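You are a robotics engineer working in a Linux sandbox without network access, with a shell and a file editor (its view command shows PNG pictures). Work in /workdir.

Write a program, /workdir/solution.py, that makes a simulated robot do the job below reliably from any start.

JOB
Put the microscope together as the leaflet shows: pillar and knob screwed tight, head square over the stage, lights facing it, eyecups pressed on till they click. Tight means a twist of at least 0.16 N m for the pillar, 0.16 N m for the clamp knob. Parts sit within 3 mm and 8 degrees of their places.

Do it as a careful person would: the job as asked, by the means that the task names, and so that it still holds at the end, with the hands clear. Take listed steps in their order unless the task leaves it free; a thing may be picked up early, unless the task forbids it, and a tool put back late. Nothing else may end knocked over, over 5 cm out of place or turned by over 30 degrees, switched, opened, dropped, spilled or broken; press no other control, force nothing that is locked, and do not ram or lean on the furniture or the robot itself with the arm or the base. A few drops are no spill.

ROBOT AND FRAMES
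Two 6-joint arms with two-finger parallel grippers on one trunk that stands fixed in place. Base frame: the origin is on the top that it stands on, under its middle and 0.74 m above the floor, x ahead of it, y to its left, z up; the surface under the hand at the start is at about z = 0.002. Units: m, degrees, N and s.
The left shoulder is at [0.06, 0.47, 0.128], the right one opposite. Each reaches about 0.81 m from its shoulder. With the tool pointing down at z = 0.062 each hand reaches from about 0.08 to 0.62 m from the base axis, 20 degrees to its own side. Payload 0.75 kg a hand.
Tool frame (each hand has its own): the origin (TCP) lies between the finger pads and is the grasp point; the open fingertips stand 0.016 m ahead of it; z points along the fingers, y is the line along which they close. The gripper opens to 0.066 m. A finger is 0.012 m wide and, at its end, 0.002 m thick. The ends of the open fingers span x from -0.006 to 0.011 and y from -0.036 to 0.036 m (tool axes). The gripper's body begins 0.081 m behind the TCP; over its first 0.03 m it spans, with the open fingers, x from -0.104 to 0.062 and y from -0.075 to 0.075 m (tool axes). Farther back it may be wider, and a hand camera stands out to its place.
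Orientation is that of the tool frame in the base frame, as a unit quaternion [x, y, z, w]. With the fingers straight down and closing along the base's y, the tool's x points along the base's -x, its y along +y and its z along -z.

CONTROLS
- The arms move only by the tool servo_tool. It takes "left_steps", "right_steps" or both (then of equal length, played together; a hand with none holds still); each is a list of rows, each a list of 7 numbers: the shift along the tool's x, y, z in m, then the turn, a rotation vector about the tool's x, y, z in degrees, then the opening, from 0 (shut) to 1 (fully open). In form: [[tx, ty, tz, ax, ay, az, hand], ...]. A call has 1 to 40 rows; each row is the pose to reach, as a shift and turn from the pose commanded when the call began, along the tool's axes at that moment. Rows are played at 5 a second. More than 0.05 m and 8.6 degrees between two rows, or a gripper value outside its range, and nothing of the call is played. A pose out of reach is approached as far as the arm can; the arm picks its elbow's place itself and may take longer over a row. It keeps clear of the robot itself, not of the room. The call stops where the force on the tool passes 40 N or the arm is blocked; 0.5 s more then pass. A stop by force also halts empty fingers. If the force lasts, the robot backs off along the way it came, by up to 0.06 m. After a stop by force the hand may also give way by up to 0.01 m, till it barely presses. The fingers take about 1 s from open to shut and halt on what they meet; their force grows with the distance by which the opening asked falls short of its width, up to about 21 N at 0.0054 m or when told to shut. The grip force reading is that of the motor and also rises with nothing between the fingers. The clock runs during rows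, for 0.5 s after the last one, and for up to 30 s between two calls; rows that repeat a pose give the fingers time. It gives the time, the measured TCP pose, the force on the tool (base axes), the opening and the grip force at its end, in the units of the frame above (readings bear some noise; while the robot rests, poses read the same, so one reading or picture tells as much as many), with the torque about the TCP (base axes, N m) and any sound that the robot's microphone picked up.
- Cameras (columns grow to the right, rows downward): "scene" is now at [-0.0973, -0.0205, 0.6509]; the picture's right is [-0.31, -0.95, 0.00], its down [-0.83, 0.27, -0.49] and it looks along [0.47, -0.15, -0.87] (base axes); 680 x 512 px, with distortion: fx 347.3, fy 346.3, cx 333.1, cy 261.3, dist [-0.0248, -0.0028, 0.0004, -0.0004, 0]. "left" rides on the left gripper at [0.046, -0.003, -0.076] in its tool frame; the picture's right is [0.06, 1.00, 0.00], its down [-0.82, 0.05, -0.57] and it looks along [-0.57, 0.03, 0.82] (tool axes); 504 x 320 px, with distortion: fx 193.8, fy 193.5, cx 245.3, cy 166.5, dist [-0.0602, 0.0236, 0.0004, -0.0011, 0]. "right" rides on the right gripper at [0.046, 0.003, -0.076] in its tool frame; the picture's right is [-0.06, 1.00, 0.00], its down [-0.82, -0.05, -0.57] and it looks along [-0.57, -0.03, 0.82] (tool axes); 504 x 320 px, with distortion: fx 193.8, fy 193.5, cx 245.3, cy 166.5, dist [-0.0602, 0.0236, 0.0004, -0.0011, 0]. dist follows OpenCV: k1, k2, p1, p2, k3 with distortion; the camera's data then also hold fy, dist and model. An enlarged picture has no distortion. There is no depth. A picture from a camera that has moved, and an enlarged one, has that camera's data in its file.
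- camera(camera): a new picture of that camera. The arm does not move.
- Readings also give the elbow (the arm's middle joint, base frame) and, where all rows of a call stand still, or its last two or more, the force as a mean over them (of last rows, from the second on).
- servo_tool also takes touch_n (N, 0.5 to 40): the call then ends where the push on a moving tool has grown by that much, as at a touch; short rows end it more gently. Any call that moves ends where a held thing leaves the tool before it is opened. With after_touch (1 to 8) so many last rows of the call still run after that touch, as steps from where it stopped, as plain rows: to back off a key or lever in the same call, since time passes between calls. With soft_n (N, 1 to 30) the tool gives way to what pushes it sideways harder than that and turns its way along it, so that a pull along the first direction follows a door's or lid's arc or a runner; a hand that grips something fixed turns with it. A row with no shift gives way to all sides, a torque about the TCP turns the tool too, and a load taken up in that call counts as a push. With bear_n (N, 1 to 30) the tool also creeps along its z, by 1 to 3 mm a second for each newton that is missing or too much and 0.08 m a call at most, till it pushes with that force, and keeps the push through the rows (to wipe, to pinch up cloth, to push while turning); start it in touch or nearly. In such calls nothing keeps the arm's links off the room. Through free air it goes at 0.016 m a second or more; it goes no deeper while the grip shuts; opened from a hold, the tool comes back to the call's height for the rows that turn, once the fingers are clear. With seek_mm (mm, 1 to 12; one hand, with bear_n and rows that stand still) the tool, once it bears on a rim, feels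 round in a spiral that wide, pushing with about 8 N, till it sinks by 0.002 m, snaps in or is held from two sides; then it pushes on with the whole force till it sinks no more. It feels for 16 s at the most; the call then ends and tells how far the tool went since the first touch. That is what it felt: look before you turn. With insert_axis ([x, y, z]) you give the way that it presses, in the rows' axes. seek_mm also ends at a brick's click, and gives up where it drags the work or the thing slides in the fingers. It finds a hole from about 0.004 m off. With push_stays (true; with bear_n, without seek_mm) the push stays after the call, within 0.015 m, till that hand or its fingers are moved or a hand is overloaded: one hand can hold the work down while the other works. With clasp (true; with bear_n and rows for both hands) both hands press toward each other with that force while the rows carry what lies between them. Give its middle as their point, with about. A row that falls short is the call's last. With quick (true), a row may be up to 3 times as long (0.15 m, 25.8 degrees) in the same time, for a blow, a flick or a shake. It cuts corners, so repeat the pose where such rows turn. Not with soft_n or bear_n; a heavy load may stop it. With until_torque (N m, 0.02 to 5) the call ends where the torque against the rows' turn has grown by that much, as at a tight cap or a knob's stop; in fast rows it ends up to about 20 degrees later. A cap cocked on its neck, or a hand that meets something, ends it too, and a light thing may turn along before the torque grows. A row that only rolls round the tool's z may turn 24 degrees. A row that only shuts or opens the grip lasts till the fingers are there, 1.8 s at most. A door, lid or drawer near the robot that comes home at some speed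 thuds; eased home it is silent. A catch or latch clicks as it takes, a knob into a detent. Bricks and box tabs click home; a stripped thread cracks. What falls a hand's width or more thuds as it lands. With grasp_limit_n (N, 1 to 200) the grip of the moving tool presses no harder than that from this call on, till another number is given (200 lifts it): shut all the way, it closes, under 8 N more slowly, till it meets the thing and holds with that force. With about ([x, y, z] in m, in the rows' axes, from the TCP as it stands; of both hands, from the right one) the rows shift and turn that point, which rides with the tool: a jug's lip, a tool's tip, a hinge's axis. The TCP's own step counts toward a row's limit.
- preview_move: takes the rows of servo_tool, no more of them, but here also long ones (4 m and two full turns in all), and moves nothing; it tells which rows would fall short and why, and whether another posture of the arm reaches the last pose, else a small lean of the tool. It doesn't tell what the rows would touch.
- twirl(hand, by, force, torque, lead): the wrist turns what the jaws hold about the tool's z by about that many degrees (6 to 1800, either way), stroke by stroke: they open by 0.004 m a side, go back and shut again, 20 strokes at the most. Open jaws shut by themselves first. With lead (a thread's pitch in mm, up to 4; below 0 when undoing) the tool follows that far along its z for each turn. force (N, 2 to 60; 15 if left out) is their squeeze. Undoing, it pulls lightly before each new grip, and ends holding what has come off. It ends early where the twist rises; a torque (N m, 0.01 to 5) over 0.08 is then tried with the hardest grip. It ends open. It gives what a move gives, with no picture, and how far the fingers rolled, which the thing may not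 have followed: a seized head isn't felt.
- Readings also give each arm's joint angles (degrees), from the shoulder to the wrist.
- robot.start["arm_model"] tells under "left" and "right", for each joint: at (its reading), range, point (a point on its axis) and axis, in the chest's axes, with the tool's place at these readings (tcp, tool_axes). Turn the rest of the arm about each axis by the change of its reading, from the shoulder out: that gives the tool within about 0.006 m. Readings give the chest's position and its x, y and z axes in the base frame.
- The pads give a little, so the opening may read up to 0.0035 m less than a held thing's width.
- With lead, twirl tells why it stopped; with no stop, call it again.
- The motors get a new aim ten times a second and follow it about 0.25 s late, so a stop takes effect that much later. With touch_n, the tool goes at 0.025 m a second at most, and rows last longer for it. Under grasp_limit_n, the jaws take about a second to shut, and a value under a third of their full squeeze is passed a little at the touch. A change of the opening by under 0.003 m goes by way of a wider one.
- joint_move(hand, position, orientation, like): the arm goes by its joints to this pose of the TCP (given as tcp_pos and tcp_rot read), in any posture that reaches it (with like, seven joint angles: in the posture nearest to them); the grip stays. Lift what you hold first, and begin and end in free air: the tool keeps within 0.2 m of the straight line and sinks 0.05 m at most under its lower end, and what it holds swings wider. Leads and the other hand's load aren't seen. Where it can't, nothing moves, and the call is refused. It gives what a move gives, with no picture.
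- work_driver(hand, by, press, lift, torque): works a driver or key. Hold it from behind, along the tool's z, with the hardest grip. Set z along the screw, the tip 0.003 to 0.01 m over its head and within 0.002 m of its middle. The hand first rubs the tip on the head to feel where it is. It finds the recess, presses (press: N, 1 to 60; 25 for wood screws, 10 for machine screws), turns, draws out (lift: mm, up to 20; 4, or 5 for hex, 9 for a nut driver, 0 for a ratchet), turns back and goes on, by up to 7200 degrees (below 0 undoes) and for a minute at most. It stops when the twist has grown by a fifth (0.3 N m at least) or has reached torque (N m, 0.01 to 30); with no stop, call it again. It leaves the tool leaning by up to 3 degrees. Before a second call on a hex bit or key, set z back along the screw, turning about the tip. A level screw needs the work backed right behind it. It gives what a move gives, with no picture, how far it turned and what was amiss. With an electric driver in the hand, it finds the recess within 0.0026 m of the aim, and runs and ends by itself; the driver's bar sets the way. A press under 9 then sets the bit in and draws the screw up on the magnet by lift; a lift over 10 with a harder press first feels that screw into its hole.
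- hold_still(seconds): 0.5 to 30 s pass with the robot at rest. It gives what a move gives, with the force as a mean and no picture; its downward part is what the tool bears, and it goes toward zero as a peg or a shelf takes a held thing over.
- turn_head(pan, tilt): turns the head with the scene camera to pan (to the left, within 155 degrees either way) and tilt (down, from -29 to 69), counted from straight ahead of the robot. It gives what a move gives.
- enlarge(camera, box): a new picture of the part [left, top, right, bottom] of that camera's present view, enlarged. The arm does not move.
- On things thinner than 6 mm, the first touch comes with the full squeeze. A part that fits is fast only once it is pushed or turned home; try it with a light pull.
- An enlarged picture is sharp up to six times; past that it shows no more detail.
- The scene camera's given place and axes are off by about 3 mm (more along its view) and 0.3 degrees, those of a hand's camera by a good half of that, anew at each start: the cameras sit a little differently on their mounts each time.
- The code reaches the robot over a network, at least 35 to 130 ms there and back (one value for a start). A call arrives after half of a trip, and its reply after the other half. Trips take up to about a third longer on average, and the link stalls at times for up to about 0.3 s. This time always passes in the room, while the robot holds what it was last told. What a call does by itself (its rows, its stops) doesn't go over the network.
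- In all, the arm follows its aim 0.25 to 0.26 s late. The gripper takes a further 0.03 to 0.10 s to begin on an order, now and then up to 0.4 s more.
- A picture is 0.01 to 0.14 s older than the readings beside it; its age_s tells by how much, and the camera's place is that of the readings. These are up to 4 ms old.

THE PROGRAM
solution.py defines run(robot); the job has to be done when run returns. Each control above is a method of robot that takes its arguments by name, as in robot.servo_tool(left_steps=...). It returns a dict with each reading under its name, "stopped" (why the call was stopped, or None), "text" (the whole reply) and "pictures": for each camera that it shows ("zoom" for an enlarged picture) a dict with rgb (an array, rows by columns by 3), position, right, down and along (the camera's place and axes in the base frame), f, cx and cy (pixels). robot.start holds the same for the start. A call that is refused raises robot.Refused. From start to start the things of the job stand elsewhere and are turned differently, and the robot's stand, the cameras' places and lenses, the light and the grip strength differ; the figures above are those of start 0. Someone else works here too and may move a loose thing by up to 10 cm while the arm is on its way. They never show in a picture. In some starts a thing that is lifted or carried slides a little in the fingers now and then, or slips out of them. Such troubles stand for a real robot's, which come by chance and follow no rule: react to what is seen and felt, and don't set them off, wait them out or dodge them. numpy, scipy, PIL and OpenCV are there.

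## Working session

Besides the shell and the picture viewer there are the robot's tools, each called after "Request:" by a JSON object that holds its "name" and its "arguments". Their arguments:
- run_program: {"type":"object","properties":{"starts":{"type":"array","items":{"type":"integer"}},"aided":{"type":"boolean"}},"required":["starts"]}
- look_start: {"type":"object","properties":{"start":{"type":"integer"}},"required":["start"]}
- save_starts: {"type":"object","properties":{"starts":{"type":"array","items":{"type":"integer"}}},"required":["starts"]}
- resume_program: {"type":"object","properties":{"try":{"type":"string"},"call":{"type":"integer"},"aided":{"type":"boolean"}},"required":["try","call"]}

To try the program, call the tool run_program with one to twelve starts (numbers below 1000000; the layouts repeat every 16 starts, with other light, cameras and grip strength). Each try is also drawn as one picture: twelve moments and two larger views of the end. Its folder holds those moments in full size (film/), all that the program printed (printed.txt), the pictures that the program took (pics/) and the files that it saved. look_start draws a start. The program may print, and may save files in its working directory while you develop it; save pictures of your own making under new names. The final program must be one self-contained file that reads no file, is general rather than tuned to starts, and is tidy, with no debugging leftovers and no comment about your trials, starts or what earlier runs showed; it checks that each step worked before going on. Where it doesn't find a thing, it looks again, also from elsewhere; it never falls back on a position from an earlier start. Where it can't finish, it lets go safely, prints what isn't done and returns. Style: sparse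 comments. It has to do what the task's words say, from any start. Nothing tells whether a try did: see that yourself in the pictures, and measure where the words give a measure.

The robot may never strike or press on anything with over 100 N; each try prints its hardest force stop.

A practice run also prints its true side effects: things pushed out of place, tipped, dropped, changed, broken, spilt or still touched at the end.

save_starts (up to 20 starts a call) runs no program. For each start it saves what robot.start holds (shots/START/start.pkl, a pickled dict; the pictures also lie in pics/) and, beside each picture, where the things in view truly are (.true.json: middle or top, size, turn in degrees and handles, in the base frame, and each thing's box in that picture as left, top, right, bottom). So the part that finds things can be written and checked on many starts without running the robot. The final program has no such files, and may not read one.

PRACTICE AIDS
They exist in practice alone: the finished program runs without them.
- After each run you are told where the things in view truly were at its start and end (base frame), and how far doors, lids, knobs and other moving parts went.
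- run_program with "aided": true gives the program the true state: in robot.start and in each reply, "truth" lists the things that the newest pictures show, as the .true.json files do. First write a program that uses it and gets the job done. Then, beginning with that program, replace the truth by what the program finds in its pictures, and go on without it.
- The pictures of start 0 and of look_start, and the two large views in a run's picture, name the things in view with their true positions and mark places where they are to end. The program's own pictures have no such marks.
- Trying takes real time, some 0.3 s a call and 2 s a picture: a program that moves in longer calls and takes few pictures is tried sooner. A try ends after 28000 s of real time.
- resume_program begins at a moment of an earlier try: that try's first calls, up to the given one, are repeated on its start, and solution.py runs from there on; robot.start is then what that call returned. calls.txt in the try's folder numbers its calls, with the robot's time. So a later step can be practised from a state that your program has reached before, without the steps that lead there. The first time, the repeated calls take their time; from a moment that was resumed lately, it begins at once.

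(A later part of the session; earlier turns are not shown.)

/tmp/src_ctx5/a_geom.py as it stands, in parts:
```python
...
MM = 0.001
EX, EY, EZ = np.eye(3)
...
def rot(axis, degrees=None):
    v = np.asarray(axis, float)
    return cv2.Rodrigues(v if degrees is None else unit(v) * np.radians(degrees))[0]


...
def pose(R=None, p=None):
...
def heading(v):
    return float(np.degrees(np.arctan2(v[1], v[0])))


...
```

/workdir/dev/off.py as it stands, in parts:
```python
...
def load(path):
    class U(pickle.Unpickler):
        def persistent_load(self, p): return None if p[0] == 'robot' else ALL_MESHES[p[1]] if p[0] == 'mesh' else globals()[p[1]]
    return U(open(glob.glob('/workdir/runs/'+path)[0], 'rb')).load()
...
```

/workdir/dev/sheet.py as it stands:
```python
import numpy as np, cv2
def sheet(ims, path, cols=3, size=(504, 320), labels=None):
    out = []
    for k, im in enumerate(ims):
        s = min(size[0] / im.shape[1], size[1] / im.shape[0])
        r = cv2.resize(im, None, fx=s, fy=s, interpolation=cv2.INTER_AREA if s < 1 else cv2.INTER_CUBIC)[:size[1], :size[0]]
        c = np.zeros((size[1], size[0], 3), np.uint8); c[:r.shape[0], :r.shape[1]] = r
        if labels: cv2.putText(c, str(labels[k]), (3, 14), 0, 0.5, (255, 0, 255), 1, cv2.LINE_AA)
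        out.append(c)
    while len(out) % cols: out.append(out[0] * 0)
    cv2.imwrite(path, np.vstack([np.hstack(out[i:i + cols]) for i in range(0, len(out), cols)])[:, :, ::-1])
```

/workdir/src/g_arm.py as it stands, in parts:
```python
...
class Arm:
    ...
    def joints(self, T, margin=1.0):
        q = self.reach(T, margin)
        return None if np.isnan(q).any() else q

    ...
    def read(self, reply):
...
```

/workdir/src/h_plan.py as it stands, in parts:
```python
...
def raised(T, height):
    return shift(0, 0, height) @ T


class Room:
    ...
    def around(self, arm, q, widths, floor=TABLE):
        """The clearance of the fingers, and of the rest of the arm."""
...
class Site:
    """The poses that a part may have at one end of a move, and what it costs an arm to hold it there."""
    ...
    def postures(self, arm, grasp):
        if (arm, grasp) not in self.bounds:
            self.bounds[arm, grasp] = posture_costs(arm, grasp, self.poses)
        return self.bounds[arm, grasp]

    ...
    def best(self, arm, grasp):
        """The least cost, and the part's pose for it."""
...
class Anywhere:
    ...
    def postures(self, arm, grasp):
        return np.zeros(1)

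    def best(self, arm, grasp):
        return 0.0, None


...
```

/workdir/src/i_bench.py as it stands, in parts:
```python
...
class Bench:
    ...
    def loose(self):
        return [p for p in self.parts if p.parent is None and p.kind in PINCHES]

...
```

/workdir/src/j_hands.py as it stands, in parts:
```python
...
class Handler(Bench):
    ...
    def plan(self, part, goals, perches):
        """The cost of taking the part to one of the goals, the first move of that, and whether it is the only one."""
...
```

```bash
cd /workdir && cat src/f_scan.py dev/hook.py dev/off.py dev/t_plan.py dev/build.sh; sed -n 1,110p src/e_view.py
```

```text
# ---------------------------------------------------------------- finding parts

MAP_SCALE = 1100
DOWN = np.column_stack([-EY, -EX, -EZ])


def map_of(views, area):
    """The views of one camera, joined as if it had looked straight down at the area (x0, x1, y0, y1)."""
    x0, x1, y0, y1 = area
    eye = views[0].eye
    size = int((y1 - y0) * MAP_SCALE), int((x1 - x0) * MAP_SCALE)
    top = View(np.zeros((size[1], size[0], 3), np.float32), eye[2] * MAP_SCALE,
               vec(y1 - eye[1], x1 - eye[0]) * MAP_SCALE, Body(local=pose(DOWN, eye)))
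    top.seen = np.zeros(size[::-1], bool)
    for view in views:
        H = view.K @ view.camera.T[:3, :3].T @ DOWN @ np.linalg.inv(top.K)
        rgb, seen = (cv2.warpPerspective(a, H, size, flags=cv2.INTER_LINEAR | cv2.WARP_INVERSE_MAP)
                     for a in (view.rgb, np.ones(view.rgb.shape[:2], np.float32)))
        seen = seen > 0.999
        top.rgb[seen] = rgb[seen]
        top.seen |= seen
    return top


def edge_maps(top):
    """For each material and each of 16 directions, how well an edge of it shows near each pixel."""
    gx, gy = (cv2.Sobel(top.rgb, -1, *d) / 4 for d in ((1, 0), (0, 1)))
    xx, yy, xy = (np.sum(a * b, 2) for a, b in ((gx, gx), (gy, gy), (gx, gy)))
    slope = np.sqrt((xx + yy + np.hypot(xx - yy, 2 * xy)) / 2) * cv2.erode(top.seen.astype(np.uint8), np.ones((7, 7)))
    v, u = np.nonzero(slope > 0.04)
    turn = np.arctan2(2 * xy[v, u], (xx - yy)[v, u]) / 2
    at, normal = np.column_stack([u, v]), np.column_stack([np.cos(turn), np.sin(turn)])
    pick = lambda a, k: a[tuple(np.clip(np.round(at + k * normal), 0, top.size - 1).astype(int).T[::-1])]
    ridge = slope[v, u] >= np.maximum(pick(slope, 1), pick(slope, -1))
    sides = pick(top.rgb, -2.3)[ridge], pick(top.rgb, 2.3)[ridge]
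    v, u, turn = v[ridge], u[ridge], turn[ridge] * 8 / np.pi
    maps = np.zeros((ROBOT, 16) + slope.shape, np.uint8)
    for material in range(ROBOT):
        for flip in (0, 1):
            weight = edge_weight(sides[flip], sides[1 - flip], slope[v, u], np.full(len(v), material), np.full(len(v), NOTHING))
            for k in (-1, 0, 1):
                way = np.round(turn).astype(int) + k
                maps[material, (way + 8 * flip) % 16, v, u] = 255 * weight * ramp(np.abs(way - turn), 1.6, 0.7)
        for layer in maps[material]:
            layer[:] = np.maximum(cv2.dilate(layer, np.ones((3, 3))), cv2.dilate(layer, np.ones((7, 7))) // 4 * 3)
    return maps


def scan(top, maps, kind, ups, area, floor, most):
    """The likeliest poses of a part in the area, from laying its outline over the edge maps."""
    mesh, eye = MESHES[kind], top.eye
    step = 0.003 if mesh.radius < 0.05 else 0.004
    x, y = np.meshgrid(np.arange(area[0], area[1], step), np.arange(area[2], area[3], step))
    spots = ((eye[1] - y) + 1j * (eye[0] - x)).ravel().astype(np.complex64)
    probe = View(np.empty((4000, 4000, 0)), top.f, vec(2000, 2000), top.camera)
    height, width = maps.shape[2:]
    band = np.round(np.abs(spots) / (0.25 * eye[2]) - 0.5)
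    found = []
    for up in ups:
        still = kind in ROUND and abs(up[2]) == 1
        yaws = [0] if still else np.linspace(0, 360, int(np.clip(900 * mesh.radius, 24, 80)), endpoint=False)
        for b in np.unique(band):
            radius, here = (b + 0.5) * 0.25 * eye[2], spots[band == b]
            far, outward = np.abs(here), here / (np.abs(here) + 1e-9)
            turn = np.angle(here) * 8 / np.pi
            for yaw in yaws:
                body = Body(mesh, resting(kind, up, yaw, eye[:2] - (0, radius), floor))
                o = Outline(probe, body, spacing=3, most=120)
                k = np.flatnonzero(~o.faint)
                k = k[np.argsort(np.arange(len(k)) * 0.618 % 1)]
                points = apply(body.T, o.local[k]) - eye
                offset = (-points[:, 1] - radius - 1j * points[:, 0]).astype(np.complex64)
                gain = (-top.f / points[:, 2]).astype(np.float32)
                way = np.arctan2(o.normal[k, 1], o.normal[k, 0]) * 8 / np.pi + 8 * (o.sides[0, k] > o.sides[1, k]) + 32.5
                material = o.sides[:, k].min(0)
                alive, total = np.arange(len(here)), np.zeros(len(here))
                for part, need in ((slice(0, 5), 0.25), (slice(5, 16), 0.35), (slice(16, None), 0.4)):
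                    p = (far[alive, None] + offset[part]) * gain[part] * outward[alive, None]
                    u = np.clip(p.real + top.centre[0] + 0.5, 0, width - 1).astype(int)
                    v = np.clip(p.imag + top.centre[1] + 0.5, 0, height - 1).astype(int)
                    total[alive] += maps[material[part], (turn[alive, None] + way[part]).astype(int) & 15, v, u].sum(1)
                    alive = alive[total[alive] > need * 255 * min(part.stop or len(k), len(k))]
                for i in alive[np.argsort(-total[alive])[:40]]:
                    found.append((total[i] / 255 / len(k), up, yaw - turn[i] * 22.5, eye[:2] - (here[i].imag, here[i].real)))
    poses = []
    for _, up, yaw, at in sorted(found, key=lambda f: -f[0])[:1500]:
        T = resting(kind, up, yaw, at, floor)
        if all(apart(kind, T, other) > 0.012 for other in poses):
            poses.append(T)
            if len(poses) == most:
                break
    return poses


def apart(kind, A, B):
    """How far the farthest point of a part moves from one pose to the other."""
    points = MESHES[kind].points[::7]
    if kind in ROUND:
        points = points * EZ
    return float(np.linalg.norm(apply(A, points) - apply(B, points), axis=1).max())


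def colour_share(view, body, others):
    """How much of the body's visible surface has its proper colour, and how much of it is in view."""
    points = apply(body.T, body.mesh.skin[::max(1, len(body.mesh.skin) // 300)])
    at = view.project(points)
    rays = view.rays(at)
    _, colour, _, who = cast(view.scene(body, others), view.eye, rays)
    mine = (who == 0) & view.shows(at)
    if not mine.any():
        return 0.0, 0.0
    return float(likeness(view.sample(at[None, mine])[0])[np.arange(mine.sum()), colour[mine]].mean()), float(mine.mean())


def quality(view, body, others):
    """From 0 to 1: how well the view bears out that the body is where it is thought to be."""
    o = Outline(view, body, others, spacing=4)
    if len(o.at) < 12:
        return 0.0
    width = max(1.2, 0.4 * view.scale(body.middle) * MM)
    o.search(3 * width)
    found = ramp(o.match(width)[1] / np.where(o.faint, 0.4, 1), 0.1, 0.7)
    weight = np.where(o.faint, 0.3, 1)
    colours, visible = colour_share(view, body, others)
    return float(found @ weight / (weight.sum() + 2) * ramp(colours, 0.3, 0.85) * ramp(visible, -0.5, 0.6))


def lying_doubt(body):
    """What is known of a part's pose from its lying on the table, or on something low."""
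    if abs(body.T[2, 2]) < 0.9:
        along = unit(body.T[:3, 2] * (1, 1, 0) + 1e-6)
        return doubt((6, 6, 2), (25, 6, 20), np.column_stack([along, np.cross(EZ, along), EZ]))
    return doubt((6, 6, 0.7), (1.5, 1.5, 0.3) if body.kind in ROUND else (0.3, 0.3, 20))


def detect(top, wanted, known, area, ups=USUAL, floor=0.001, guesses=()):
    """Bodies for the wanted kinds, the plainest ones first; a guess is a kind, a pose, and how much it is favoured."""
    maps, offers = edge_maps(top), []
    for kind in dict.fromkeys(wanted):
        poses = scan(top, maps, kind, ups.get(kind, []), area, floor, 24 if kind == 'light' else 8)
        for T, favour in [(T, 0.0) for T in poses] + [(T, favour) for k, T, favour in guesses if k == kind]:
            body = Body(MESHES[kind], T, kind=kind)
            body.favour = favour
            fit([top], [body], {body: lying_doubt(body)}, known, (4, 2.5, 1.5), most=150)
            offers.append(body)
    wanted, bodies = list(wanted), []
    while offers:
        others = known + bodies
        scores = [quality(top, b, others) for b in offers]
        best = offers[int(np.argmax([s * (1 + 2 * b.mesh.radius + b.favour) for s, b in zip(scores, offers)]))]
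        best.score = scores[offers.index(best)]
        if best.score < 0.45:
            break
        offers.remove(best)
        if not any(overlap(best, b) for b in others if b.kind == best.kind or not best.favour):
            bodies.append(best)
            wanted.remove(best.kind)
        offers = [b for b in offers if b.kind in wanted]
    return bodies


def overlap(a, b):
    """Whether two bodies claim the same room."""
    if norm(a.middle - b.middle) > a.mesh.radius + b.mesh.radius:
        return False
    if a.mesh.radius > b.mesh.radius:
        a, b = b, a
    near = cKDTree(apply(b.T, b.mesh.skin)).query(apply(a.T, a.mesh.skin))[0]
    return np.mean(near < 0.004) > (0.3 if a.kind != 'light' or b.kind == 'light' else 0.5)


# ---- development only
import pickle, os, time, glob, traceback
np.set_printoptions(precision=1, suppress=True, linewidth=200)
KIND={'microscope base':'base','gooseneck light':'light','stage plate':'plate','focus bracket':'bracket','microscope head':'head','eyepiece':'eyepiece','pillar':'pillar','clamp knob':'knob','eyecup':'eyecup'}
LOG = open('log.txt', 'w')
def log(*a): print(f'[{Spy.n} {Spy.t:.0f}s]', *a, file=LOG, flush=True)
class Spy:
    n = 0; t = 0; truth = []; views = []
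    def __init__(self, robot): self.r = robot; self.start = robot.start; self.Refused = robot.Refused
    def __getattr__(self, name):
        def call(**k):
            if Spy.n > 1400: raise RuntimeError('too many calls')
            try: r = getattr(self.r, name)(**k)
            except self.Refused as e:
                Spy.n += 1; log('REFUSED', name, e); raise
            Spy.n += 1; Spy.t = r.get('time_s', Spy.t)
            if r.get('truth') and k.get('camera') == 'scene':
                Spy.truth = r['truth']
            if name not in ('camera', 'enlarge', 'turn_head'):
                extra = {a: np.round(b, 2).tolist() if isinstance(b, list) else b for a, b in k.items() if not a.endswith('steps') and a not in ('grasp_limit_n', 'insert_axis')}
                s = 'left' if 'left_steps' in k or k.get('hand') == 'left' else 'right'
                keep = [l for l in r['text'].splitlines() if not l.startswith(('left_', 'right_', 'left joints', 'right joints', 'chest', 'head pan', 'truth', 'time_s'))]
                if extra or r.get('stopped') or keep:
                    log('    >', name, extra, 'F', r.get(s + '_mean force', r[s + '_force']), 'Tq', r[s + '_torque'], 'w', r[s + '_grip_width'], '|', ' / '.join(keep)[:400])
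            return r
        return call
def draw(view, bodies, others=(), k=1):
    im = (np.clip(view.rgb * 0.85, 0, 1) ** 0.7 * 255).astype(np.uint8)
    im = cv2.resize(im, None, fx=k, fy=k, interpolation=cv2.INTER_CUBIC)
    for b in bodies:
        o = Outline(view, b, list(bodies) + list(others), spacing=5, most=500)
        o.search(3)
        for p, t, fa in zip(o.at, o.match(1.2)[1], o.faint):
            cv2.circle(im, tuple(np.round(((p + .5) * k - .5) * 16).astype(int)), 12, ((0, 255, 255) if fa else (0, 255, 0)) if t > .25 else ((255, 0, 255) if fa else (255, 0, 0)), -1, cv2.LINE_AA, 4)
    return im
def strip(ims, name, h=320):
    ims = [cv2.resize(i, (i.shape[1] * h // i.shape[0], h), interpolation=cv2.INTER_AREA) for i in ims]
    cv2.imwrite(name, np.hstack(ims)[..., ::-1])
def pr(d): return f'{d[:3] * 1000} {np.degrees(d[3:])}'
def wrap_log(cls, name, after=None, before=None):
    f = getattr(cls, name)
    def g(self, *a, **k):
        t0 = time.process_time()
        if before: before(self, *a, **k)
        r = f(self, *a, **k)
        if after:
            cpu = time.process_time() - t0
            log(name, after(self, r, *a), f'cpu {cpu:.0f}' * (cpu > 3))
        return r
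    setattr(cls, name, g)
wrap_log(Bench, 'sight', before=lambda s, arm, views, *a: setattr(Spy, 'views', views))
_look = Bench.look
def look(self, arm, subjects, *a, **k):
    T0 = arm.T; L = {b: b.local for b in subjects}; q = None
    try:
        q = _look(self, arm, subjects, *a, **k)
        log('  look', arm.side[0], 'hand', pr(gap(T0, arm.T)), '|', ' | '.join(f'{b.kind} q={q[b]:.2f} {pr(gap(L[b], b.local))}' for b in subjects))
        return q
    finally:
        strip([draw(v, self.parts + arm.fingers, self.robot_bodies()) for v in Spy.views], f'look{Spy.n:04d}{"x" * (q is None)}.jpg')
Bench.look = look
_map_of = map_of
def map_of(*a):
    Spy.top = _map_of(*a); return Spy.top
def show_map(s, r, *a):
    strip([draw(Spy.top, s.parts, s.robot_bodies())], f'map{Spy.n:04d}.jpg', 800)
    return 'missing ' + str([p.kind for p in s.missing])
def mv(m): return f'{m.arm.side} lean {m.grasp.lean} depth {m.grasp.depth} open {m.grasp.opening*1000:.0f} ' + (f'q {m.arm.joints(m.start @ m.grasp.tool)}' if m.start is not None else '') + (f' -> {m.arm.joints(m.end @ m.grasp.tool)} end {m.end[:3,3]*1000}' if m.end is not None else '') if m.arm else 'none'
def truth(bench, parts):
    if not Spy.truth: return
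    bench.robot.camera(camera='scene')
    for p in parts:
        ts = [t for t in Spy.truth if KIND.get(t['name']) == p.kind]
        if ts:
            t = min(ts, key=lambda t: norm(vec(*t['centre']) - p.middle))
            log('      truth', p.kind, 'est-true', (p.middle - t['centre']) * 1000, 'true', t['centre'], 'yaw', t.get('yaw'), f'(est {heading(p.T[:3,0]):.1f})', 'tilt', t.get('tilt'), f'(est {angle(p.T[:3,2],EZ):.1f})', t.get('foot_top_z'))
for n in 'survey', 'review', 'search': wrap_log(Bench, n, show_map)
wrap_log(Bench, 'calibrate', lambda s, r, arm: f'{arm.side} {arm.error[:6]} {arm.error[6:9]*1000} eye {arm.eye.local[:3,3]*1000}')
wrap_log(Bench, 'inspect', lambda s, r, p: truth(s, [p]))
wrap_log(Handler, 'plan', lambda s, r, part, *a: f'{part.kind} at {part.middle*1000} cost {r[0]:.2f} direct {r[2]} ' + mv(r[1]))
wrap_log(Handler, 'aside', lambda s, r, part, *a: f'{part.kind} at {part.middle*1000} ' + mv(r))
wrap_log(Handler, 'pick', lambda s, r, part, m: f'{part.kind} width {m.arm.width*1000:.1f} of {m.grasp.width*1000:.1f}')
wrap_log(Handler, 'lower', lambda s, r, *a: f'{r*1000:.1f}', before=lambda s, arm, *a, **k: (log('  before lower: in hand', arm.held.local[:3,3]*1000, np.degrees(np.arcsin(arm.held.local[:2,2]))), truth(s, [arm.held, s.base])))
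wrap_log(Handler, 'set_down', lambda s, r, arm, T: truth(s, [s.latest]))
wrap_log(Job, 'catches', lambda s, r, *a: r)
wrap_log(Job, 'click', lambda s, r, *a: r)
wrap_log(Job, 'screw', lambda s, r, *a: r)
wrap_log(Job, 'fasten', lambda s, r, arm, seat: (truth(s, [seat.part, s.base]), seat.kind, seat.miss(seat.part)[0] * 1000, np.round(seat.miss(seat.part)[1:], 1), [(t.kind, t.miss(t.part, True)[0] * 1000, round(t.miss(t.part, True)[2], 1)) for t in s.seats if t.part and t.kind in ('head', 'bracket')])[1:])
wrap_log(Job, 'recover', before=lambda s, e: log('RECOVER', repr(e), '\n' + ''.join(traceback.format_tb(e.__traceback__)[-3:])))
wrap_log(Job, 'fill', before=lambda s, seats: (log('==== STEP', seats[0].kind), save(s, 'step_' + seats[0].kind)))
wrap_log(Job, 'refasten', before=lambda s, seat: (log('==== REFASTEN', seat.kind), save(s, 'refasten_' + seat.kind)))
wrap_log(Job, 'tighten', lambda s, r, arm, seat: (r, seat.turned, np.round(arm.drags, 2).tolist(), yaws(s)), before=lambda s, arm, seat: log('tighten from', seat.turned, yaws(s)))
wrap_log(Job, 'square', lambda s, r, arm, seat: (s.head.miss(s.head.part, True)[0] * 1000, s.head.miss(s.head.part, True)[2]))
wrap_log(Arm, 'twist', lambda s, r, d: f'{d} q5 {s.q[5]:.1f} -> {r:.2f}')
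def yaws(b):
    if not Spy.truth: return ''
    b.robot.camera(camera='scene')
    return {t['name'].split()[-1]: t['yaw'] for t in Spy.truth if t['name'] in ('clamp knob', 'focus bracket', 'pillar', 'microscope base')}
wrap_log(Handler, 'find_in_hand', lambda s, r, arm: f'{arm.held.local[:3,3]*1000} {np.degrees(np.arcsin(arm.held.local[:2,2]))}')
wrap_log(Arm, 'roll', lambda s, r, *a: f'{r} q5 {s.q[5]:.0f} T {s.T[:3,3]*1000} tq {s.torque[2]} F {s.force} w {s.width*1000:.1f}')
_glide = Arm.glide
def glide(self, T, *a, **k):
    d0 = gap(self.T, T); _glide(self, T, *a, **k); log('      glide', pr(d0), '->', pr(gap(self.T, T)), 'F', self.force)
Arm.glide = glide
ALL_MESHES = dict(MESHES, palm=PALM, f0=FINGERS[0], f1=FINGERS[1], link=LINK)
def save(bench, name):
    class P(pickle.Pickler):
        def persistent_id(self, o):
            if isinstance(o, Spy): return ('robot',)
            if isinstance(o, Mesh): return ('mesh', [k for k, m in ALL_MESHES.items() if m is o][0])
            if isinstance(o, type) and o.__name__ in globals() and globals()[o.__name__] is o and o.__module__ == Bench.__module__: return ('cls', o.__name__)
    with open(f'{name}_{Spy.n}.pkl', 'wb') as f: P(f).dump(bench)
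def load(robot, path):
    class U(pickle.Unpickler):
        def persistent_load(self, p): return robot if p[0] == 'robot' else ALL_MESHES[p[1]] if p[0] == 'mesh' else globals()[p[1]]
    path = glob.glob('/workdir/runs/' + path)[0]
    b = U(open(path, 'rb')).load(); Spy.n = int(path.split('_')[-1][:-4])
    r = robot.hold_still(seconds=0.5)
    for arm in b.arms.values(): old = arm.q; arm.read(r); arm.aim = arm.aim + arm.q - old
    return b
RESUME = None
_run = run
def run(robot):
    robot = Spy(robot)
    try:
        if RESUME:
            job = load(robot, RESUME); job.assemble(); job.leave()
        else: _run(robot)
    except Exception:
        log(traceback.format_exc()); raise
    log('END')
import os; os.environ['OMP_NUM_THREADS']=os.environ['OPENBLAS_NUM_THREADS']='1'
exec(open('/workdir/dev/lib.py').read())
class Fake:
    def __init__(s,n): s.start=pickle.load(open(f'/workdir/shots/{n}/start.pkl','rb'))
def offline(n):
    b=Job(Fake(n)); L=pickle.load(open(f'/workdir/dev/layout{n}.pkl','rb'))
    
    for k,T in L['parts']:
        p=next(p for p in b.missing if p.kind==k); p.T=T; b.missing.remove(p); b.parts.append(p)
    b.walls=L['walls']; b.spots=L['spots']; b.scene=Body(None,L['cam'])
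    for arm in b.arms.values():
        T=pointing_down(arm.side,PARK[arm.side]); arm.note(T,arm.joints(T))
    def inspect(p):
        t=cKDTree(np.vstack([apply(o.T,o.mesh.skin) for o in b.parts if o.kind=='rack']))
        while lowest(p)<0 or (t.query(apply(p.T,p.mesh.skin))[0]<0.0012).sum()>6: p.T=shift(unit(b.scene.T[:3,3]-p.middle)*0.0005)@p.T
        b.inspected.append(p)
    b.inspect=inspect
    return b
ALL_MESHES = dict(MESHES, palm=PALM, f0=FINGERS[0], f1=FINGERS[1], link=LINK)
def load(path):
    class U(pickle.Unpickler):
        def persistent_load(self, p): return None if p[0] == 'robot' else ALL_MESHES[p[1]] if p[0] == 'mesh' else globals()[p[1]]
    return U(open(glob.glob('/workdir/runs/'+path)[0], 'rb')).load()
def S(x,y,z,yaw=0): return pose(rot(EZ,yaw),vec(x,y,z)*MM)
exec(open('/workdir/dev/off.py').read())
for n in eval(sys.argv[1]):
    b=offline(n); out=[]; t0=time.time()
    for k in range(19):
        b.take_stock()
        for s in b.seats: s.locked=bool(s.part)
        op=[seats for seats in b.steps if not all(s.fast for s in seats)]
        if not op: break
        t1=time.time(); seats=[s for s in op[0] if not s.part]
        try: p,m,d=b.choose(seats)
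        except Trouble as e: out.append(f'FAIL {e} {time.time()-t1:.0f}s'); break
        if not d or m.cost>2.5: out.append(f"{p.kind}({p.middle[0]:.2f},{p.middle[1]:.2f}) {m.cost:.1f}{m.arm.side[0]}{m.grasp.lean:.0f}"+(f'[z{m.grasp.point[2]:.0f} o{(m.grasp.opening-m.grasp.width)*1000:.0f}]' if p.kind=='light' else '')+('' if d else f'>({m.end[0,3]:.2f},{m.end[1,3]:.2f})')+f' {time.time()-t1:.0f}s;')
        p.T=raised(m.end,-2*MM*d); b.latest=p
        if p.kind=='light' and not d and p.T[2,2]>.9: p.T=raised(p.T,-2*MM); out[-1]+='PERCH'
        elif p.kind=='light' and not d:
            u=p.T[2,:3]
            if u[0]>-0.9:
                T=p.T@pose(rot(EZ,heading(u)-90*np.sign(u[1]))); p.T=resting('light',vec(-.07,np.sign(u[1]),.02),0,p.middle,TABLE); p.T=turned(p.T,EZ,heading(T[:3,2])-heading(p.T[:3,2]),p.middle)
    print(n,f'{k} moves {time.time()-t0:.0f}s',' '.join(out),flush=True)
#!/bin/sh
cd /workdir && cat src/*.py "$@" > solution.py && python -m py_compile solution.py


# ---------------------------------------------------------------- pictures

def ramp(x, zero, one):
    return np.clip((x - zero) / (one - zero), 0, 1)


def camera_pose(picture):
    u, _, vt = np.linalg.svd(np.column_stack([picture['right'], picture['down'], picture['along']]))
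    return pose(u @ vt, picture['position'])


def white_of(picture):
    rgb = picture['rgb'][::3, ::3].reshape(-1, 3).astype(float)
    grey = rgb[np.ptp(rgb, axis=1) < 0.17 * rgb.max(1)]
    level_ = grey.sum(1)
    return np.median(grey[level_ > 0.85 * np.percentile(level_, 97)], axis=0)


def likeness(rgb):
    """How well white-balanced colours fit each of the materials, from 0 to 1."""
    r, g, b = rgb[..., 0], rgb[..., 1], rgb[..., 2]
    high, low = np.maximum(np.maximum(r, g), b), np.minimum(np.minimum(r, g), b)
    tint = (high - low) / (high + 0.1)
    black = ramp(high, 0.58, 0.36) * ramp(high - low, 0.15, 0.07)
    blue = ramp((b - r) / (b + 0.1), 0.1, 0.22) * ramp((b - g) / (b + 0.1), 0.0, 0.08)
    steel = ramp(high, 0.15, 0.3) * (0.4 + 0.6 * ramp(tint, 0.5, 0.3))
    white = ramp(high, 0.3, 0.5) * ramp(tint, 0.4, 0.25)
    grey = ramp(high, 0.75, 0.55) * ramp(high - low, 0.14, 0.07)
    wood = ramp((r - b) / (r + 0.1), 0.2, 0.35)
    return np.stack([blue, black, grey, wood, white, steel, black, np.ones_like(r)], -1)


def view_of(picture, camera, white):
    rgb, f, centre = picture['rgb'], picture['f'], vec(picture['cx'], picture['cy'])
    if picture.get('dist') is not None:
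        lens = [np.array([[f, 0, centre[0]], [0, fy, centre[1]], [0, 0, 1]]) for fy in (picture.get('fy', f), f)]
        rgb = cv2.undistort(rgb, lens[0], np.asarray(picture['dist'], float), None, lens[1])
    return View(cv2.GaussianBlur((rgb / white).astype(np.float32), (0, 0), 0.7), f, centre, camera)


class View:
    """A white-balanced picture without distortion, and the camera that took it."""

    def __init__(self, rgb, f, centre, camera):
        self.rgb, self.f, self.centre, self.camera = rgb, f, centre, camera
        self.K = np.array([[f, 0, centre[0]], [0, f, centre[1]], [0, 0, 1]])
        self.size, self.robot_then = vec(rgb.shape[1], rgb.shape[0]), None

    @property
    def eye(self):
        return self.camera.T[:3, 3]

    def scene(self, body, others):
        """The body and what may hide it; an earlier picture shows the robot as it stood then."""
        if self.robot_then:
            others = [b for b in others if b.kind] + self.robot_then
        return [body] + [b for b in others if b is not body]

    def project(self, points):
        c = apply(inv(self.camera.T), points)
        return self.centre + self.f * c[..., :2] / np.maximum(c[..., 2:], 1e-3)

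    def rays(self, pixels):
        xy = (pixels - self.centre) / self.f
        return unit(np.concatenate([xy, np.ones_like(xy[..., :1])], -1)) @ self.camera.T[:3, :3].T

    def shows(self, pixels, border=3):
        return np.all((pixels >= border) & (pixels < self.size - 1 - border), -1)

    def sample(self, pixels):
        p = pixels.astype(np.float32)
        return cv2.remap(self.rgb, p[..., 0], p[..., 1], cv2.INTER_LINEAR, borderMode=cv2.BORDER_REPLICATE)

    def scale(self, point):
        """Pixels to the metre at that point."""
        return self.f / max(apply(inv(self.camera.T), point)[2], 0.02)


class Outline:
    """Points on the edges of a body that a view should show, with the material on either side."""

    def __init__(self, view, body, others=(), spacing=6.0, most=350):
        self.view, self.body = view, body
        T, eye, mesh = body.T, view.eye, body.mesh
        edges = mesh.outline(apply(inv(T), eye))
        ends = apply(T, mesh.points[edges])
        pixels = view.project(ends)
        ahead = np.all((ends - eye) @ view.camera.T[:3, 2] > 0.01, 1)
        ahead &= np.all((pixels.max(1) > 0) & (pixels.min(1) < view.size), 1)
        along = pixels[:, 1] - pixels[:, 0]
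        length = np.minimum(np.linalg.norm(along, axis=1), view.size[0]) * ahead
        total = np.r_[0, np.cumsum(length)]
        marks = np.arange(0.5, total[-1], max(spacing, total[-1] / most))
        k = np.searchsorted(total, marks) - 1
        share = ((marks - total[k]) / length[k])[:, None]
        points = ends[k, 0] * (1 - share) + ends[k, 1] * share
        at, normal = view.project(points), unit(along[k]) @ np.array([[0, 1], [-1, 0]])
        rays = view.rays(np.concatenate([at, at - 1.5 * normal, at + 1.5 * normal]))
        depth, colour, face, who = (a.reshape((3, -1) + a.shape[1:]) for a in cast(view.scene(body, others), eye, rays))
        distance = np.linalg.norm(points - eye, axis=1)
        keep = view.shows(at) & (depth[0] > distance - 0.6 * MM)
        keep &= np.all((who[1:] <= 0) | (depth[1:] > distance - 3 * MM), 0)
        same = colour[1] == colour[2]
        with np.errstate(invalid='ignore'):
            smooth = (np.sum(face[1] * face[2], 1) > 0.85) & (np.abs(depth[1] - depth[2]) < 3 * MM)
        keep &= ~(same & (smooth | (colour[1] == NOTHING)))
        self.edges, self.share = edges[k][keep], share[keep]
        self.local, self.at, self.normal = apply(inv(T), points[keep]), at[keep], normal[keep]
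```

```bash
cd /workdir && ls runs/028_start16 | grep -v look | head -50; grep -E "plan|aside|STEP|RECOVER" runs/028_start16/log.txt | cut -c1-230 | head -40
```

```text
calls.txt
film
film.png
log.txt
map0015.jpg
map0472.jpg
map0484.jpg
map0496.jpg
map0508.jpg
map0520.jpg
map0532.jpg
map0544.jpg
map0556.jpg
map0568.jpg
map0580.jpg
map0592.jpg
map0604.jpg
map0616.jpg
map0628.jpg
pics
printed.txt
solution.py
step_light_132.pkl
step_light_163.pkl
step_light_192.pkl
step_light_227.pkl
step_light_261.pkl
step_light_290.pkl
step_light_319.pkl
step_light_346.pkl
step_light_375.pkl
step_light_403.pkl
step_light_429.pkl
step_light_456.pkl
step_light_472.pkl
step_light_484.pkl
step_light_496.pkl
step_light_508.pkl
step_light_52.pkl
step_light_520.pkl
step_light_532.pkl
step_light_544.pkl
step_light_556.pkl
step_light_568.pkl
step_light_580.pkl
step_light_592.pkl
step_light_604.pkl
step_light_616.pkl
step_light_628.pkl
step_light_96.pkl
[15 5s] ==== STEP plate
[15 5s] plan plate at [ 94.7 -92.4   5.1] cost 2.61 direct True right lean 7.5 depth 3.0 open 66 q [ 81.6  18.4 107.4   6.4  58.7  52.6] -> [ 43.5  10.5 114.5   8.4  51.7 113.4] end [ 313.3 -195.5   22.7] 
[52 77s] ==== STEP light
[57 85s] plan light at [309.2 -17.1  14.6] cost 12.18 direct False left lean 60.0 depth 2.5 open 32 q [-55.4  32.8  85.3 -28.9  43.8  61.5] -> [-75.1  25.3  96.5 -15.2  71.4 136.8] end [85.8 88.3  8.7] cpu 10
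[96 140s] ==== STEP light
[96 140s] plan light at [118.8  79.4   7. ] cost 6.49 direct False right lean -52.5 depth 4.5 open 32 q [73.1 42.4 74.1 38.6 64.3 83.1] -> [  13.     6.6  137.4   68.5   57.2 -132.9] end [ 313.  -249.4   23.8] cpu 15
[132 205s] ==== STEP light
[132 205s] plan light at [ 304.4 -249.4   55.4] cost 0.37 direct True right lean 7.5 depth 7.0 open 32 q [ 39.6   8.7 113.1   2.2  64.9  40.3] -> [ 38.8   2.  121.5   4.5  52.7 126.1] end [ 313.2 -249.7   23.9] cpu 3
[163 246s] ==== STEP light
[163 246s] aside pillar at [302.  -92.4  74.8] right lean 15.0 depth 13.0 open 46 q [57.3 32.3 71.1 -0.7 92.5  7.9] -> [ 73.1   5.5 112.2   8.   74.7  40.5] end [ 120. -160.    2.] 
[192 284s] ==== STEP light
[196 288s] plan light at [257.8 -64.7  11.4] cost inf direct True none 
[196 288s] aside light at [257.8 -64.7  11.4] none 
[196 288s] aside light at [257.8 -64.7  11.4] right lean -90 depth 2.5 open 26 q [ 68.8  28.4  89.6  -2.6  63.1 120.9] -> [  2.1  20.1 103.2  -1.4  63.6  14.4] end [ 444.9 -461.7   13.3] cpu 16
[227 342s] ==== STEP light
[227 342s] plan light at [ 480.7 -459.4    8. ] cost inf direct True none cpu 10
[227 342s] aside knob at [373.6  35.9  12.6] left lean 15.0 depth 10.0 open 49 q [-51.   48.4  53.7 -13.4  82.  -58.9] -> [-78.1  32.1  83.7  -8.2  72.7 -32.5] end [140.  40.   2.] cpu 4
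[261 390s] ==== STEP light
[261 390s] plan light at [ 480.7 -459.4    8. ] cost inf direct True none cpu 10
[261 390s] aside light at [ 480.7 -459.4    8. ] right lean -82.5 depth 4.5 open 32 q [ 0.6 24.8 96.8 -0.6 66.6 13.3] -> [ 24.4  -2.9 137.6   0.9  52.9  21.7] end [ 246.2 -369.9    9.8] cpu 4
[290 437s] ==== STEP light
[290 437s] plan light at [ 279.8 -360.2    8.2] cost inf direct True none cpu 9
[290 437s] aside bracket at [ 335.6 -456.6   23.4] right lean 0.0 depth 10.0 open 48 q [  1.   -7.5 138.3  -3.4  49.7 -29.9] -> [  9.1  12.7 111.6  -3.2  56.5  10.9] end [ 501.5 -420.     2. ] 
[319 476s] ==== STEP light
[319 476s] plan light at [ 279.8 -360.2    8.2] cost inf direct True none cpu 10
[319 476s] aside light at [ 279.8 -360.2    8.2] right lean -90.0 depth 4.5 open 32 q [ 26.8  -6.1 141.2  -3.2  46.4  26.4] -> [ 17.2  -6.4 141.2  -3.4  46.2 -72.3] end [ 289.6 -433.9    9.8] cpu 3
[346 517s] ==== STEP light
[346 517s] plan light at [ 279.4 -401.8    7.6] cost inf direct True none cpu 9
[346 517s] aside head at [ 152.6 -322.5   52. ] right lean 7.5 depth 6.5 open 66 q [ 51.4 -25.2 145.4   5.   63.6  67.2] -> [ 25.4   6.3 112.4  -3.5  69.5  -2.7] end [ 360. -340.    2.] 
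[375 562s] ==== STEP light
[375 562s] plan light at [ 279.4 -401.8    7.6] cost inf direct True none cpu 8
[375 562s] aside light at [ 279.4 -401.8    7.6] right lean 112.5 depth 4.5 open 32 q [ -3.8  -4.7 144.1  27.9  47.9  64.2] -> [-15.    3.8 132.6  14.   62.2  34.3] end [ 305.4 -504.4    9.8] 
[403 603s] ==== STEP light
[403 603s] plan light at [ 278.5 -477.5    7.5] cost inf direct True none cpu 9
[403 603s] aside head at [ 357.8 -339.8   52.2] right lean 7.5 depth 6.5 open 66 q [ 25.4   6.2 112.7  -3.9  69.8  -2.5] -> [ 30.4 -10.7 132.4  -3.2  67.1   2.2] end [ 260. -360.    2.] 
[429 642s] ==== STEP light
[429 642s] plan light at [ 278.5 -477.5    7.5] cost inf direct True none cpu 10
[429 642s] aside light at [ 278.5 -477.5    7.5] right lean 97.5 depth 4.5 open 32 q [ -6.3  -4.  139.4   4.2  50.3  48.4] -> [ 22.8  17.1 109.1  -0.2  61.8  20.8] end [ 413.8 -330.1    9.8] cpu 11
[456 694s] ==== STEP light
[456 694s] plan light at [ 379.9 -339.9    7.9] cost inf direct True none cpu 8
```

View /workdir/start0/pics/000_scene.png

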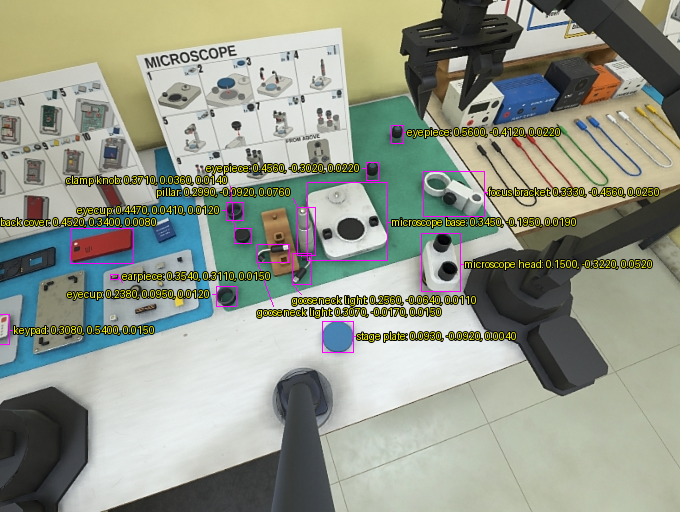

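```bash
cd /workdir && cat dev/lib.py | head -30; cat > /tmp/t1.py <<'E'
exec(open('/workdir/dev/off.py').read())
b=load('028_start16/step_light_456*')
for p in b.parts: print(p.kind, np.round(p.middle*1000), round(heading(p.T[:3,0])), p.parent and p.parent.kind, np.round(p.T[2,:3],2))
seats=[s for s in b.steps[1] if not s.part]
part=[p for p in b.loose() if p.kind=='light'][0]
goals=[s.T for s in seats]
room=b.room(part)
holds,last=b.holds(part)
print(len(holds))
for a in (0,90,180,270):
    T=raised(goals[0]@pose(rot(EZ,a)),2*MM)
    site=Site(room,part,[T])
    n=0;res=[]
    for arm,g in holds:
        c=site.postures(arm,g).min()
        if np.isfinite(c):
            n+=1
            P=T@g.tool; q=arm.joints(P)
            res.append((round(site.best(arm,g)[0],1),arm.side,g.lean,g.depth,g.point[2],np.round(g.closing,2).tolist(),round(c,1),np.round(np.array(room.around(arm,q,(g.opening,g.width),site.floor))*1000,1).tolist()))
    res.sort(key=lambda r:(r[0],-min(r[-1])))
    print(a,n); [print('  ',r) for r in res[:4]]
E
python /tmp/t1.py
```

```text
import sys, pickle, json, glob, os, time
sys.path.insert(0, '/workdir/dev')
from sheet import sheet
for f in sorted(glob.glob('/workdir/src/*.py')):
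    exec(compile(open(f).read(),f,'exec'))
np.set_printoptions(precision=2, suppress=True, linewidth=170)
def draw(view, bodies, others=(), crop=None, k=2, gamma=0.7):
    im = (np.clip(view.rgb * 0.85, 0, 1) ** gamma * 255).astype(np.uint8)
    im = cv2.resize(im, None, fx=k, fy=k, interpolation=cv2.INTER_CUBIC)
    for b in bodies:
        o = Outline(view, b, list(bodies) + list(others), spacing=4, most=1500)
        o.search(3)
        for p, t, fa in zip(o.at, o.match(1.2)[1], o.faint):
            cv2.circle(im, tuple(np.round(((p + .5) * k - .5) * 16).astype(int)), 14, ((0, 255, 255) if fa else (0, 255, 0)) if t > .25 else ((255, 0, 255) if fa else (255, 0, 0)), -1, cv2.LINE_AA, 4)
    if crop is not None:
        p = view.project(apply(crop.T, crop.mesh.points)) * k
        lo = np.maximum(p.min(0) - 15 * k, 0).astype(int); hi = np.maximum(p.max(0) + 15 * k, lo + 5).astype(int)
        c = im[lo[1]:hi[1], lo[0]:hi[0]]
        im = c if c.size else im
    return im
KIND={'microscope base':'base','gooseneck light':'light','stage plate':'plate','focus bracket':'bracket','microscope head':'head','eyepiece':'eyepiece','pillar':'pillar','clamp knob':'knob','eyecup':'eyecup'}
def scatter(x,y,k=None,size=300,title=''):
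    im=np.full((size,size,3),255,np.uint8); x=np.array(x,float); y=np.array(y,float)
    u=10+(x-x.min())/(np.ptp(x)+1e-9)*(size-20); v=size-10-(y-y.min())/(np.ptp(y)+1e-9)*(size-40)
    C=[(200,0,0),(0,160,0),(0,0,220),(0,160,200),(160,0,160),(0,0,0)]
    for i in range(len(x)): cv2.circle(im,(int(u[i]),int(v[i])),2,C[int(k[i])%6 if k is not None else 0],-1)
    cv2.putText(im,f'{title} x[{x.min():.2f},{x.max():.2f}] y[{y.min():.2f},{y.max():.2f}]',(3,14),0,.42,(0,0,0),1); cv2.rectangle(im,(0,0),(size-1,size-1),(99,99,99))
    return im
base [ 348. -195.   17.] -90 None [-0. -0.  1.]
rack [342. -40.  12.] -93 None [ 0. -0.  1.]
pillar [ 119. -161.   74.] 30 None [0. 0. 1.]
bracket [ 458. -420.   24.] 90 None [-0. -0.  1.]
head [ 259. -361.   52.] 30 None [0. 0. 1.]
eyecup [241.  95.  10.] 110 None [ 0. -0.  1.]
plate [ 313. -196.   22.] -73 base [0.   0.01 1.  ]
knob [139.  42.   9.] -46 None [-0.    0.01  1.  ]
eyecup [450.  42.  10.] 97 None [ 0. -0.  1.]
eyepiece [ 459. -302.   21.] 63 None [-0.    0.03  1.  ]
eyepiece [ 562. -413.   21.] 60 None [-0.01  0.02  1.  ]
light [ 313. -241.   56.] 90 base [ 0. -0.  1.]
light [ 380. -340.    8.] -88 None [-0.05  1.   -0.01]
792
0 72
   (np.float64(0.9), 'right', np.float64(37.5), 2.5, np.float64(19.0), [-1.0, -0.05, 0.0], np.float64(0.9), [8.9, 26.0])
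   (np.float64(0.9), 'right', np.float64(37.5), 4.5, np.float64(19.0), [-1.0, -0.05, 0.0], np.float64(0.9), [7.4, 26.0])
   (np.float64(1.2), 'right', np.float64(37.5), 7.0, np.float64(19.0), [-1.0, -0.05, 0.0], np.float64(0.9), [5.6, 26.0])
   (np.float64(1.3), 'right', np.float64(45.0), 2.5, np.float64(27.0), [-1.0, -0.05, 0.0], np.float64(1.3), [16.6, 26.0])
90 114
   (np.float64(0.9), 'right', np.float64(37.5), 2.5, np.float64(19.0), [-1.0, -0.05, 0.0], np.float64(0.9), [8.5, 26.0])
   (np.float64(1.0), 'right', np.float64(37.5), 4.5, np.float64(19.0), [-1.0, -0.05, 0.0], np.float64(0.9), [7.0, 26.0])
   (np.float64(1.2), 'left', np.float64(37.5), 2.5, np.float64(19.0), [-1.0, -0.05, 0.0], np.float64(1.2), [8.5, 26.0])
   (np.float64(1.2), 'left', np.float64(-37.5), 2.5, np.float64(19.0), [1.0, 0.05, -0.0], np.float64(0.9), [6.0, 26.0])
180 72
   (np.float64(1.3), 'right', np.float64(45.0), 2.5, np.float64(23.0), [1.0, 0.05, -0.0], np.float64(1.3), [12.7, 26.0])
   (np.float64(1.3), 'right', np.float64(45.0), 4.5, np.float64(23.0), [1.0, 0.05, -0.0], np.float64(1.3), [11.5, 25.5])
   (np.float64(1.3), 'right', np.float64(45.0), 7.0, np.float64(23.0), [1.0, 0.05, -0.0], np.float64(1.3), [9.6, 23.0])
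   (np.float64(1.3), 'right', np.float64(45.0), 2.5, np.float64(19.0), [1.0, 0.05, -0.0], np.float64(1.3), [8.8, 24.2])
270 108
   (np.float64(2.5), 'left', np.float64(-45.0), 2.5, np.float64(27.0), [-1.0, -0.05, 0.0], np.float64(2.5), [13.5, 26.0])
   (np.float64(2.5), 'left', np.float64(-45.0), 4.5, np.float64(27.0), [-1.0, -0.05, 0.0], np.float64(2.5), [12.2, 26.0])
   (np.float64(2.5), 'left', np.float64(-45.0), 2.5, np.float64(23.0), [-1.0, -0.05, 0.0], np.float64(2.5), [9.6, 26.0])
   (np.float64(2.5), 'left', np.float64(-45.0), 4.5, np.float64(23.0), [-1.0, -0.05, 0.0], np.float64(2.5), [8.2, 26.0])
```

```bash
cd /workdir && cat > /tmp/t1.py <<'E'
exec(open('/workdir/dev/off.py').read())
b=load('028_start16/step_light_456*')
seats=[s for s in b.steps[1] if not s.part]
part=[p for p in b.loose() if p.kind=='light'][0]
goals=[s.T for s in seats]
room=b.room(part)
holds,last=b.holds(part)
start=Site(room,part,[part.T])
def table(site):
    r={}
    for arm,g in holds:
        if abs(g.lean)>70: continue
        k=(arm.side[0],int(np.sign(g.closing[0])),float(g.lean))
        c=site.postures(arm,g).min()
        if np.isfinite(c): r[k]=min(r.get(k,(np.inf,np.inf)),(round(float(site.best(arm,g)[0]),1),round(float(c),1)))
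    print('   ',{k:v for k,v in sorted(r.items())})
print('start');table(start)
for a in (0,90,180,270):
    T=raised(goals[0]@pose(rot(EZ,a)),2*MM)
    print(a);table(Site(room,part,[T]))
t=time.time();print(b.plan(part,goals,[T @ pose(rot(EZ, a)) for T in goals for a in (90, 180, 270)])[0],time.time()-t)
E
python /tmp/t1.py
```

```text
start
    {('r', -1, 37.5): (inf, 3.3), ('r', -1, 45.0): (inf, 3.3), ('r', -1, 52.5): (inf, 3.1), ('r', -1, 60.0): (inf, 2.5), ('r', -1, 67.5): (inf, 1.4), ('r', 1, -67.5): (inf, 1.6), ('r', 1, -60.0): (inf, 2.6), ('r', 1, -52.5): (inf, 3.0), ('r', 1, -45.0): (inf, 3.0), ('r', 1, -37.5): (inf, 2.9)}
0
    {('r', -1, -60.0): (inf, 2.7), ('r', -1, -52.5): (inf, 2.1), ('r', -1, -45.0): (2.8, 1.5), ('r', -1, 37.5): (0.9, 0.9), ('r', -1, 45.0): (1.3, 1.3), ('r', 1, -45.0): (1.5, 1.5), ('r', 1, -37.5): (1.3, 1.1), ('r', 1, 45.0): (inf, 1.4), ('r', 1, 52.5): (inf, 1.9), ('r', 1, 60.0): (inf, 2.5)}
90
    {('l', -1, 37.5): (1.2, 1.2), ('l', -1, 45.0): (2.7, 2.7), ('l', -1, 52.5): (4.0, 3.9), ('l', -1, 60.0): (inf, 4.6), ('l', 1, -60.0): (5.5, 4.7), ('l', 1, -52.5): (3.9, 3.9), ('l', 1, -45.0): (2.5, 2.5), ('l', 1, -37.5): (1.2, 0.9), ('r', -1, -60.0): (inf, 2.7), ('r', -1, -52.5): (inf, 2.1), ('r', -1, -45.0): (inf, 1.5), ('r', -1, 37.5): (0.9, 0.9), ('r', 1, -37.5): (1.5, 1.2), ('r', 1, 45.0): (inf, 1.4), ('r', 1, 52.5): (inf, 2.0), ('r', 1, 60.0): (inf, 2.5)}
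180
    {('r', -1, -45.0): (1.5, 1.5), ('r', -1, 37.5): (inf, 1.0), ('r', -1, 45.0): (inf, 1.4), ('r', -1, 52.5): (inf, 1.9), ('r', -1, 60.0): (inf, 2.5), ('r', 1, -60.0): (inf, 2.7), ('r', 1, -52.5): (inf, 2.1), ('r', 1, -45.0): (2.6, 1.5), ('r', 1, -37.5): (2.1, 1.1), ('r', 1, 45.0): (1.3, 1.3)}
270
    {('l', -1, -60.0): (5.5, 4.7), ('l', -1, -52.5): (3.9, 3.9), ('l', -1, -45.0): (2.5, 2.5), ('l', 1, 45.0): (2.7, 2.7), ('l', 1, 52.5): (4.0, 3.9), ('l', 1, 60.0): (inf, 4.6), ('r', -1, 37.5): (inf, 1.0), ('r', -1, 45.0): (inf, 1.4), ('r', -1, 52.5): (inf, 2.0), ('r', -1, 60.0): (inf, 2.5), ('r', 1, -60.0): (inf, 2.7), ('r', 1, -52.5): (inf, 2.1), ('r', 1, -45.0): (inf, 1.5), ('r', 1, -37.5): (inf, 1.0)}
inf 9.588705062866211
```

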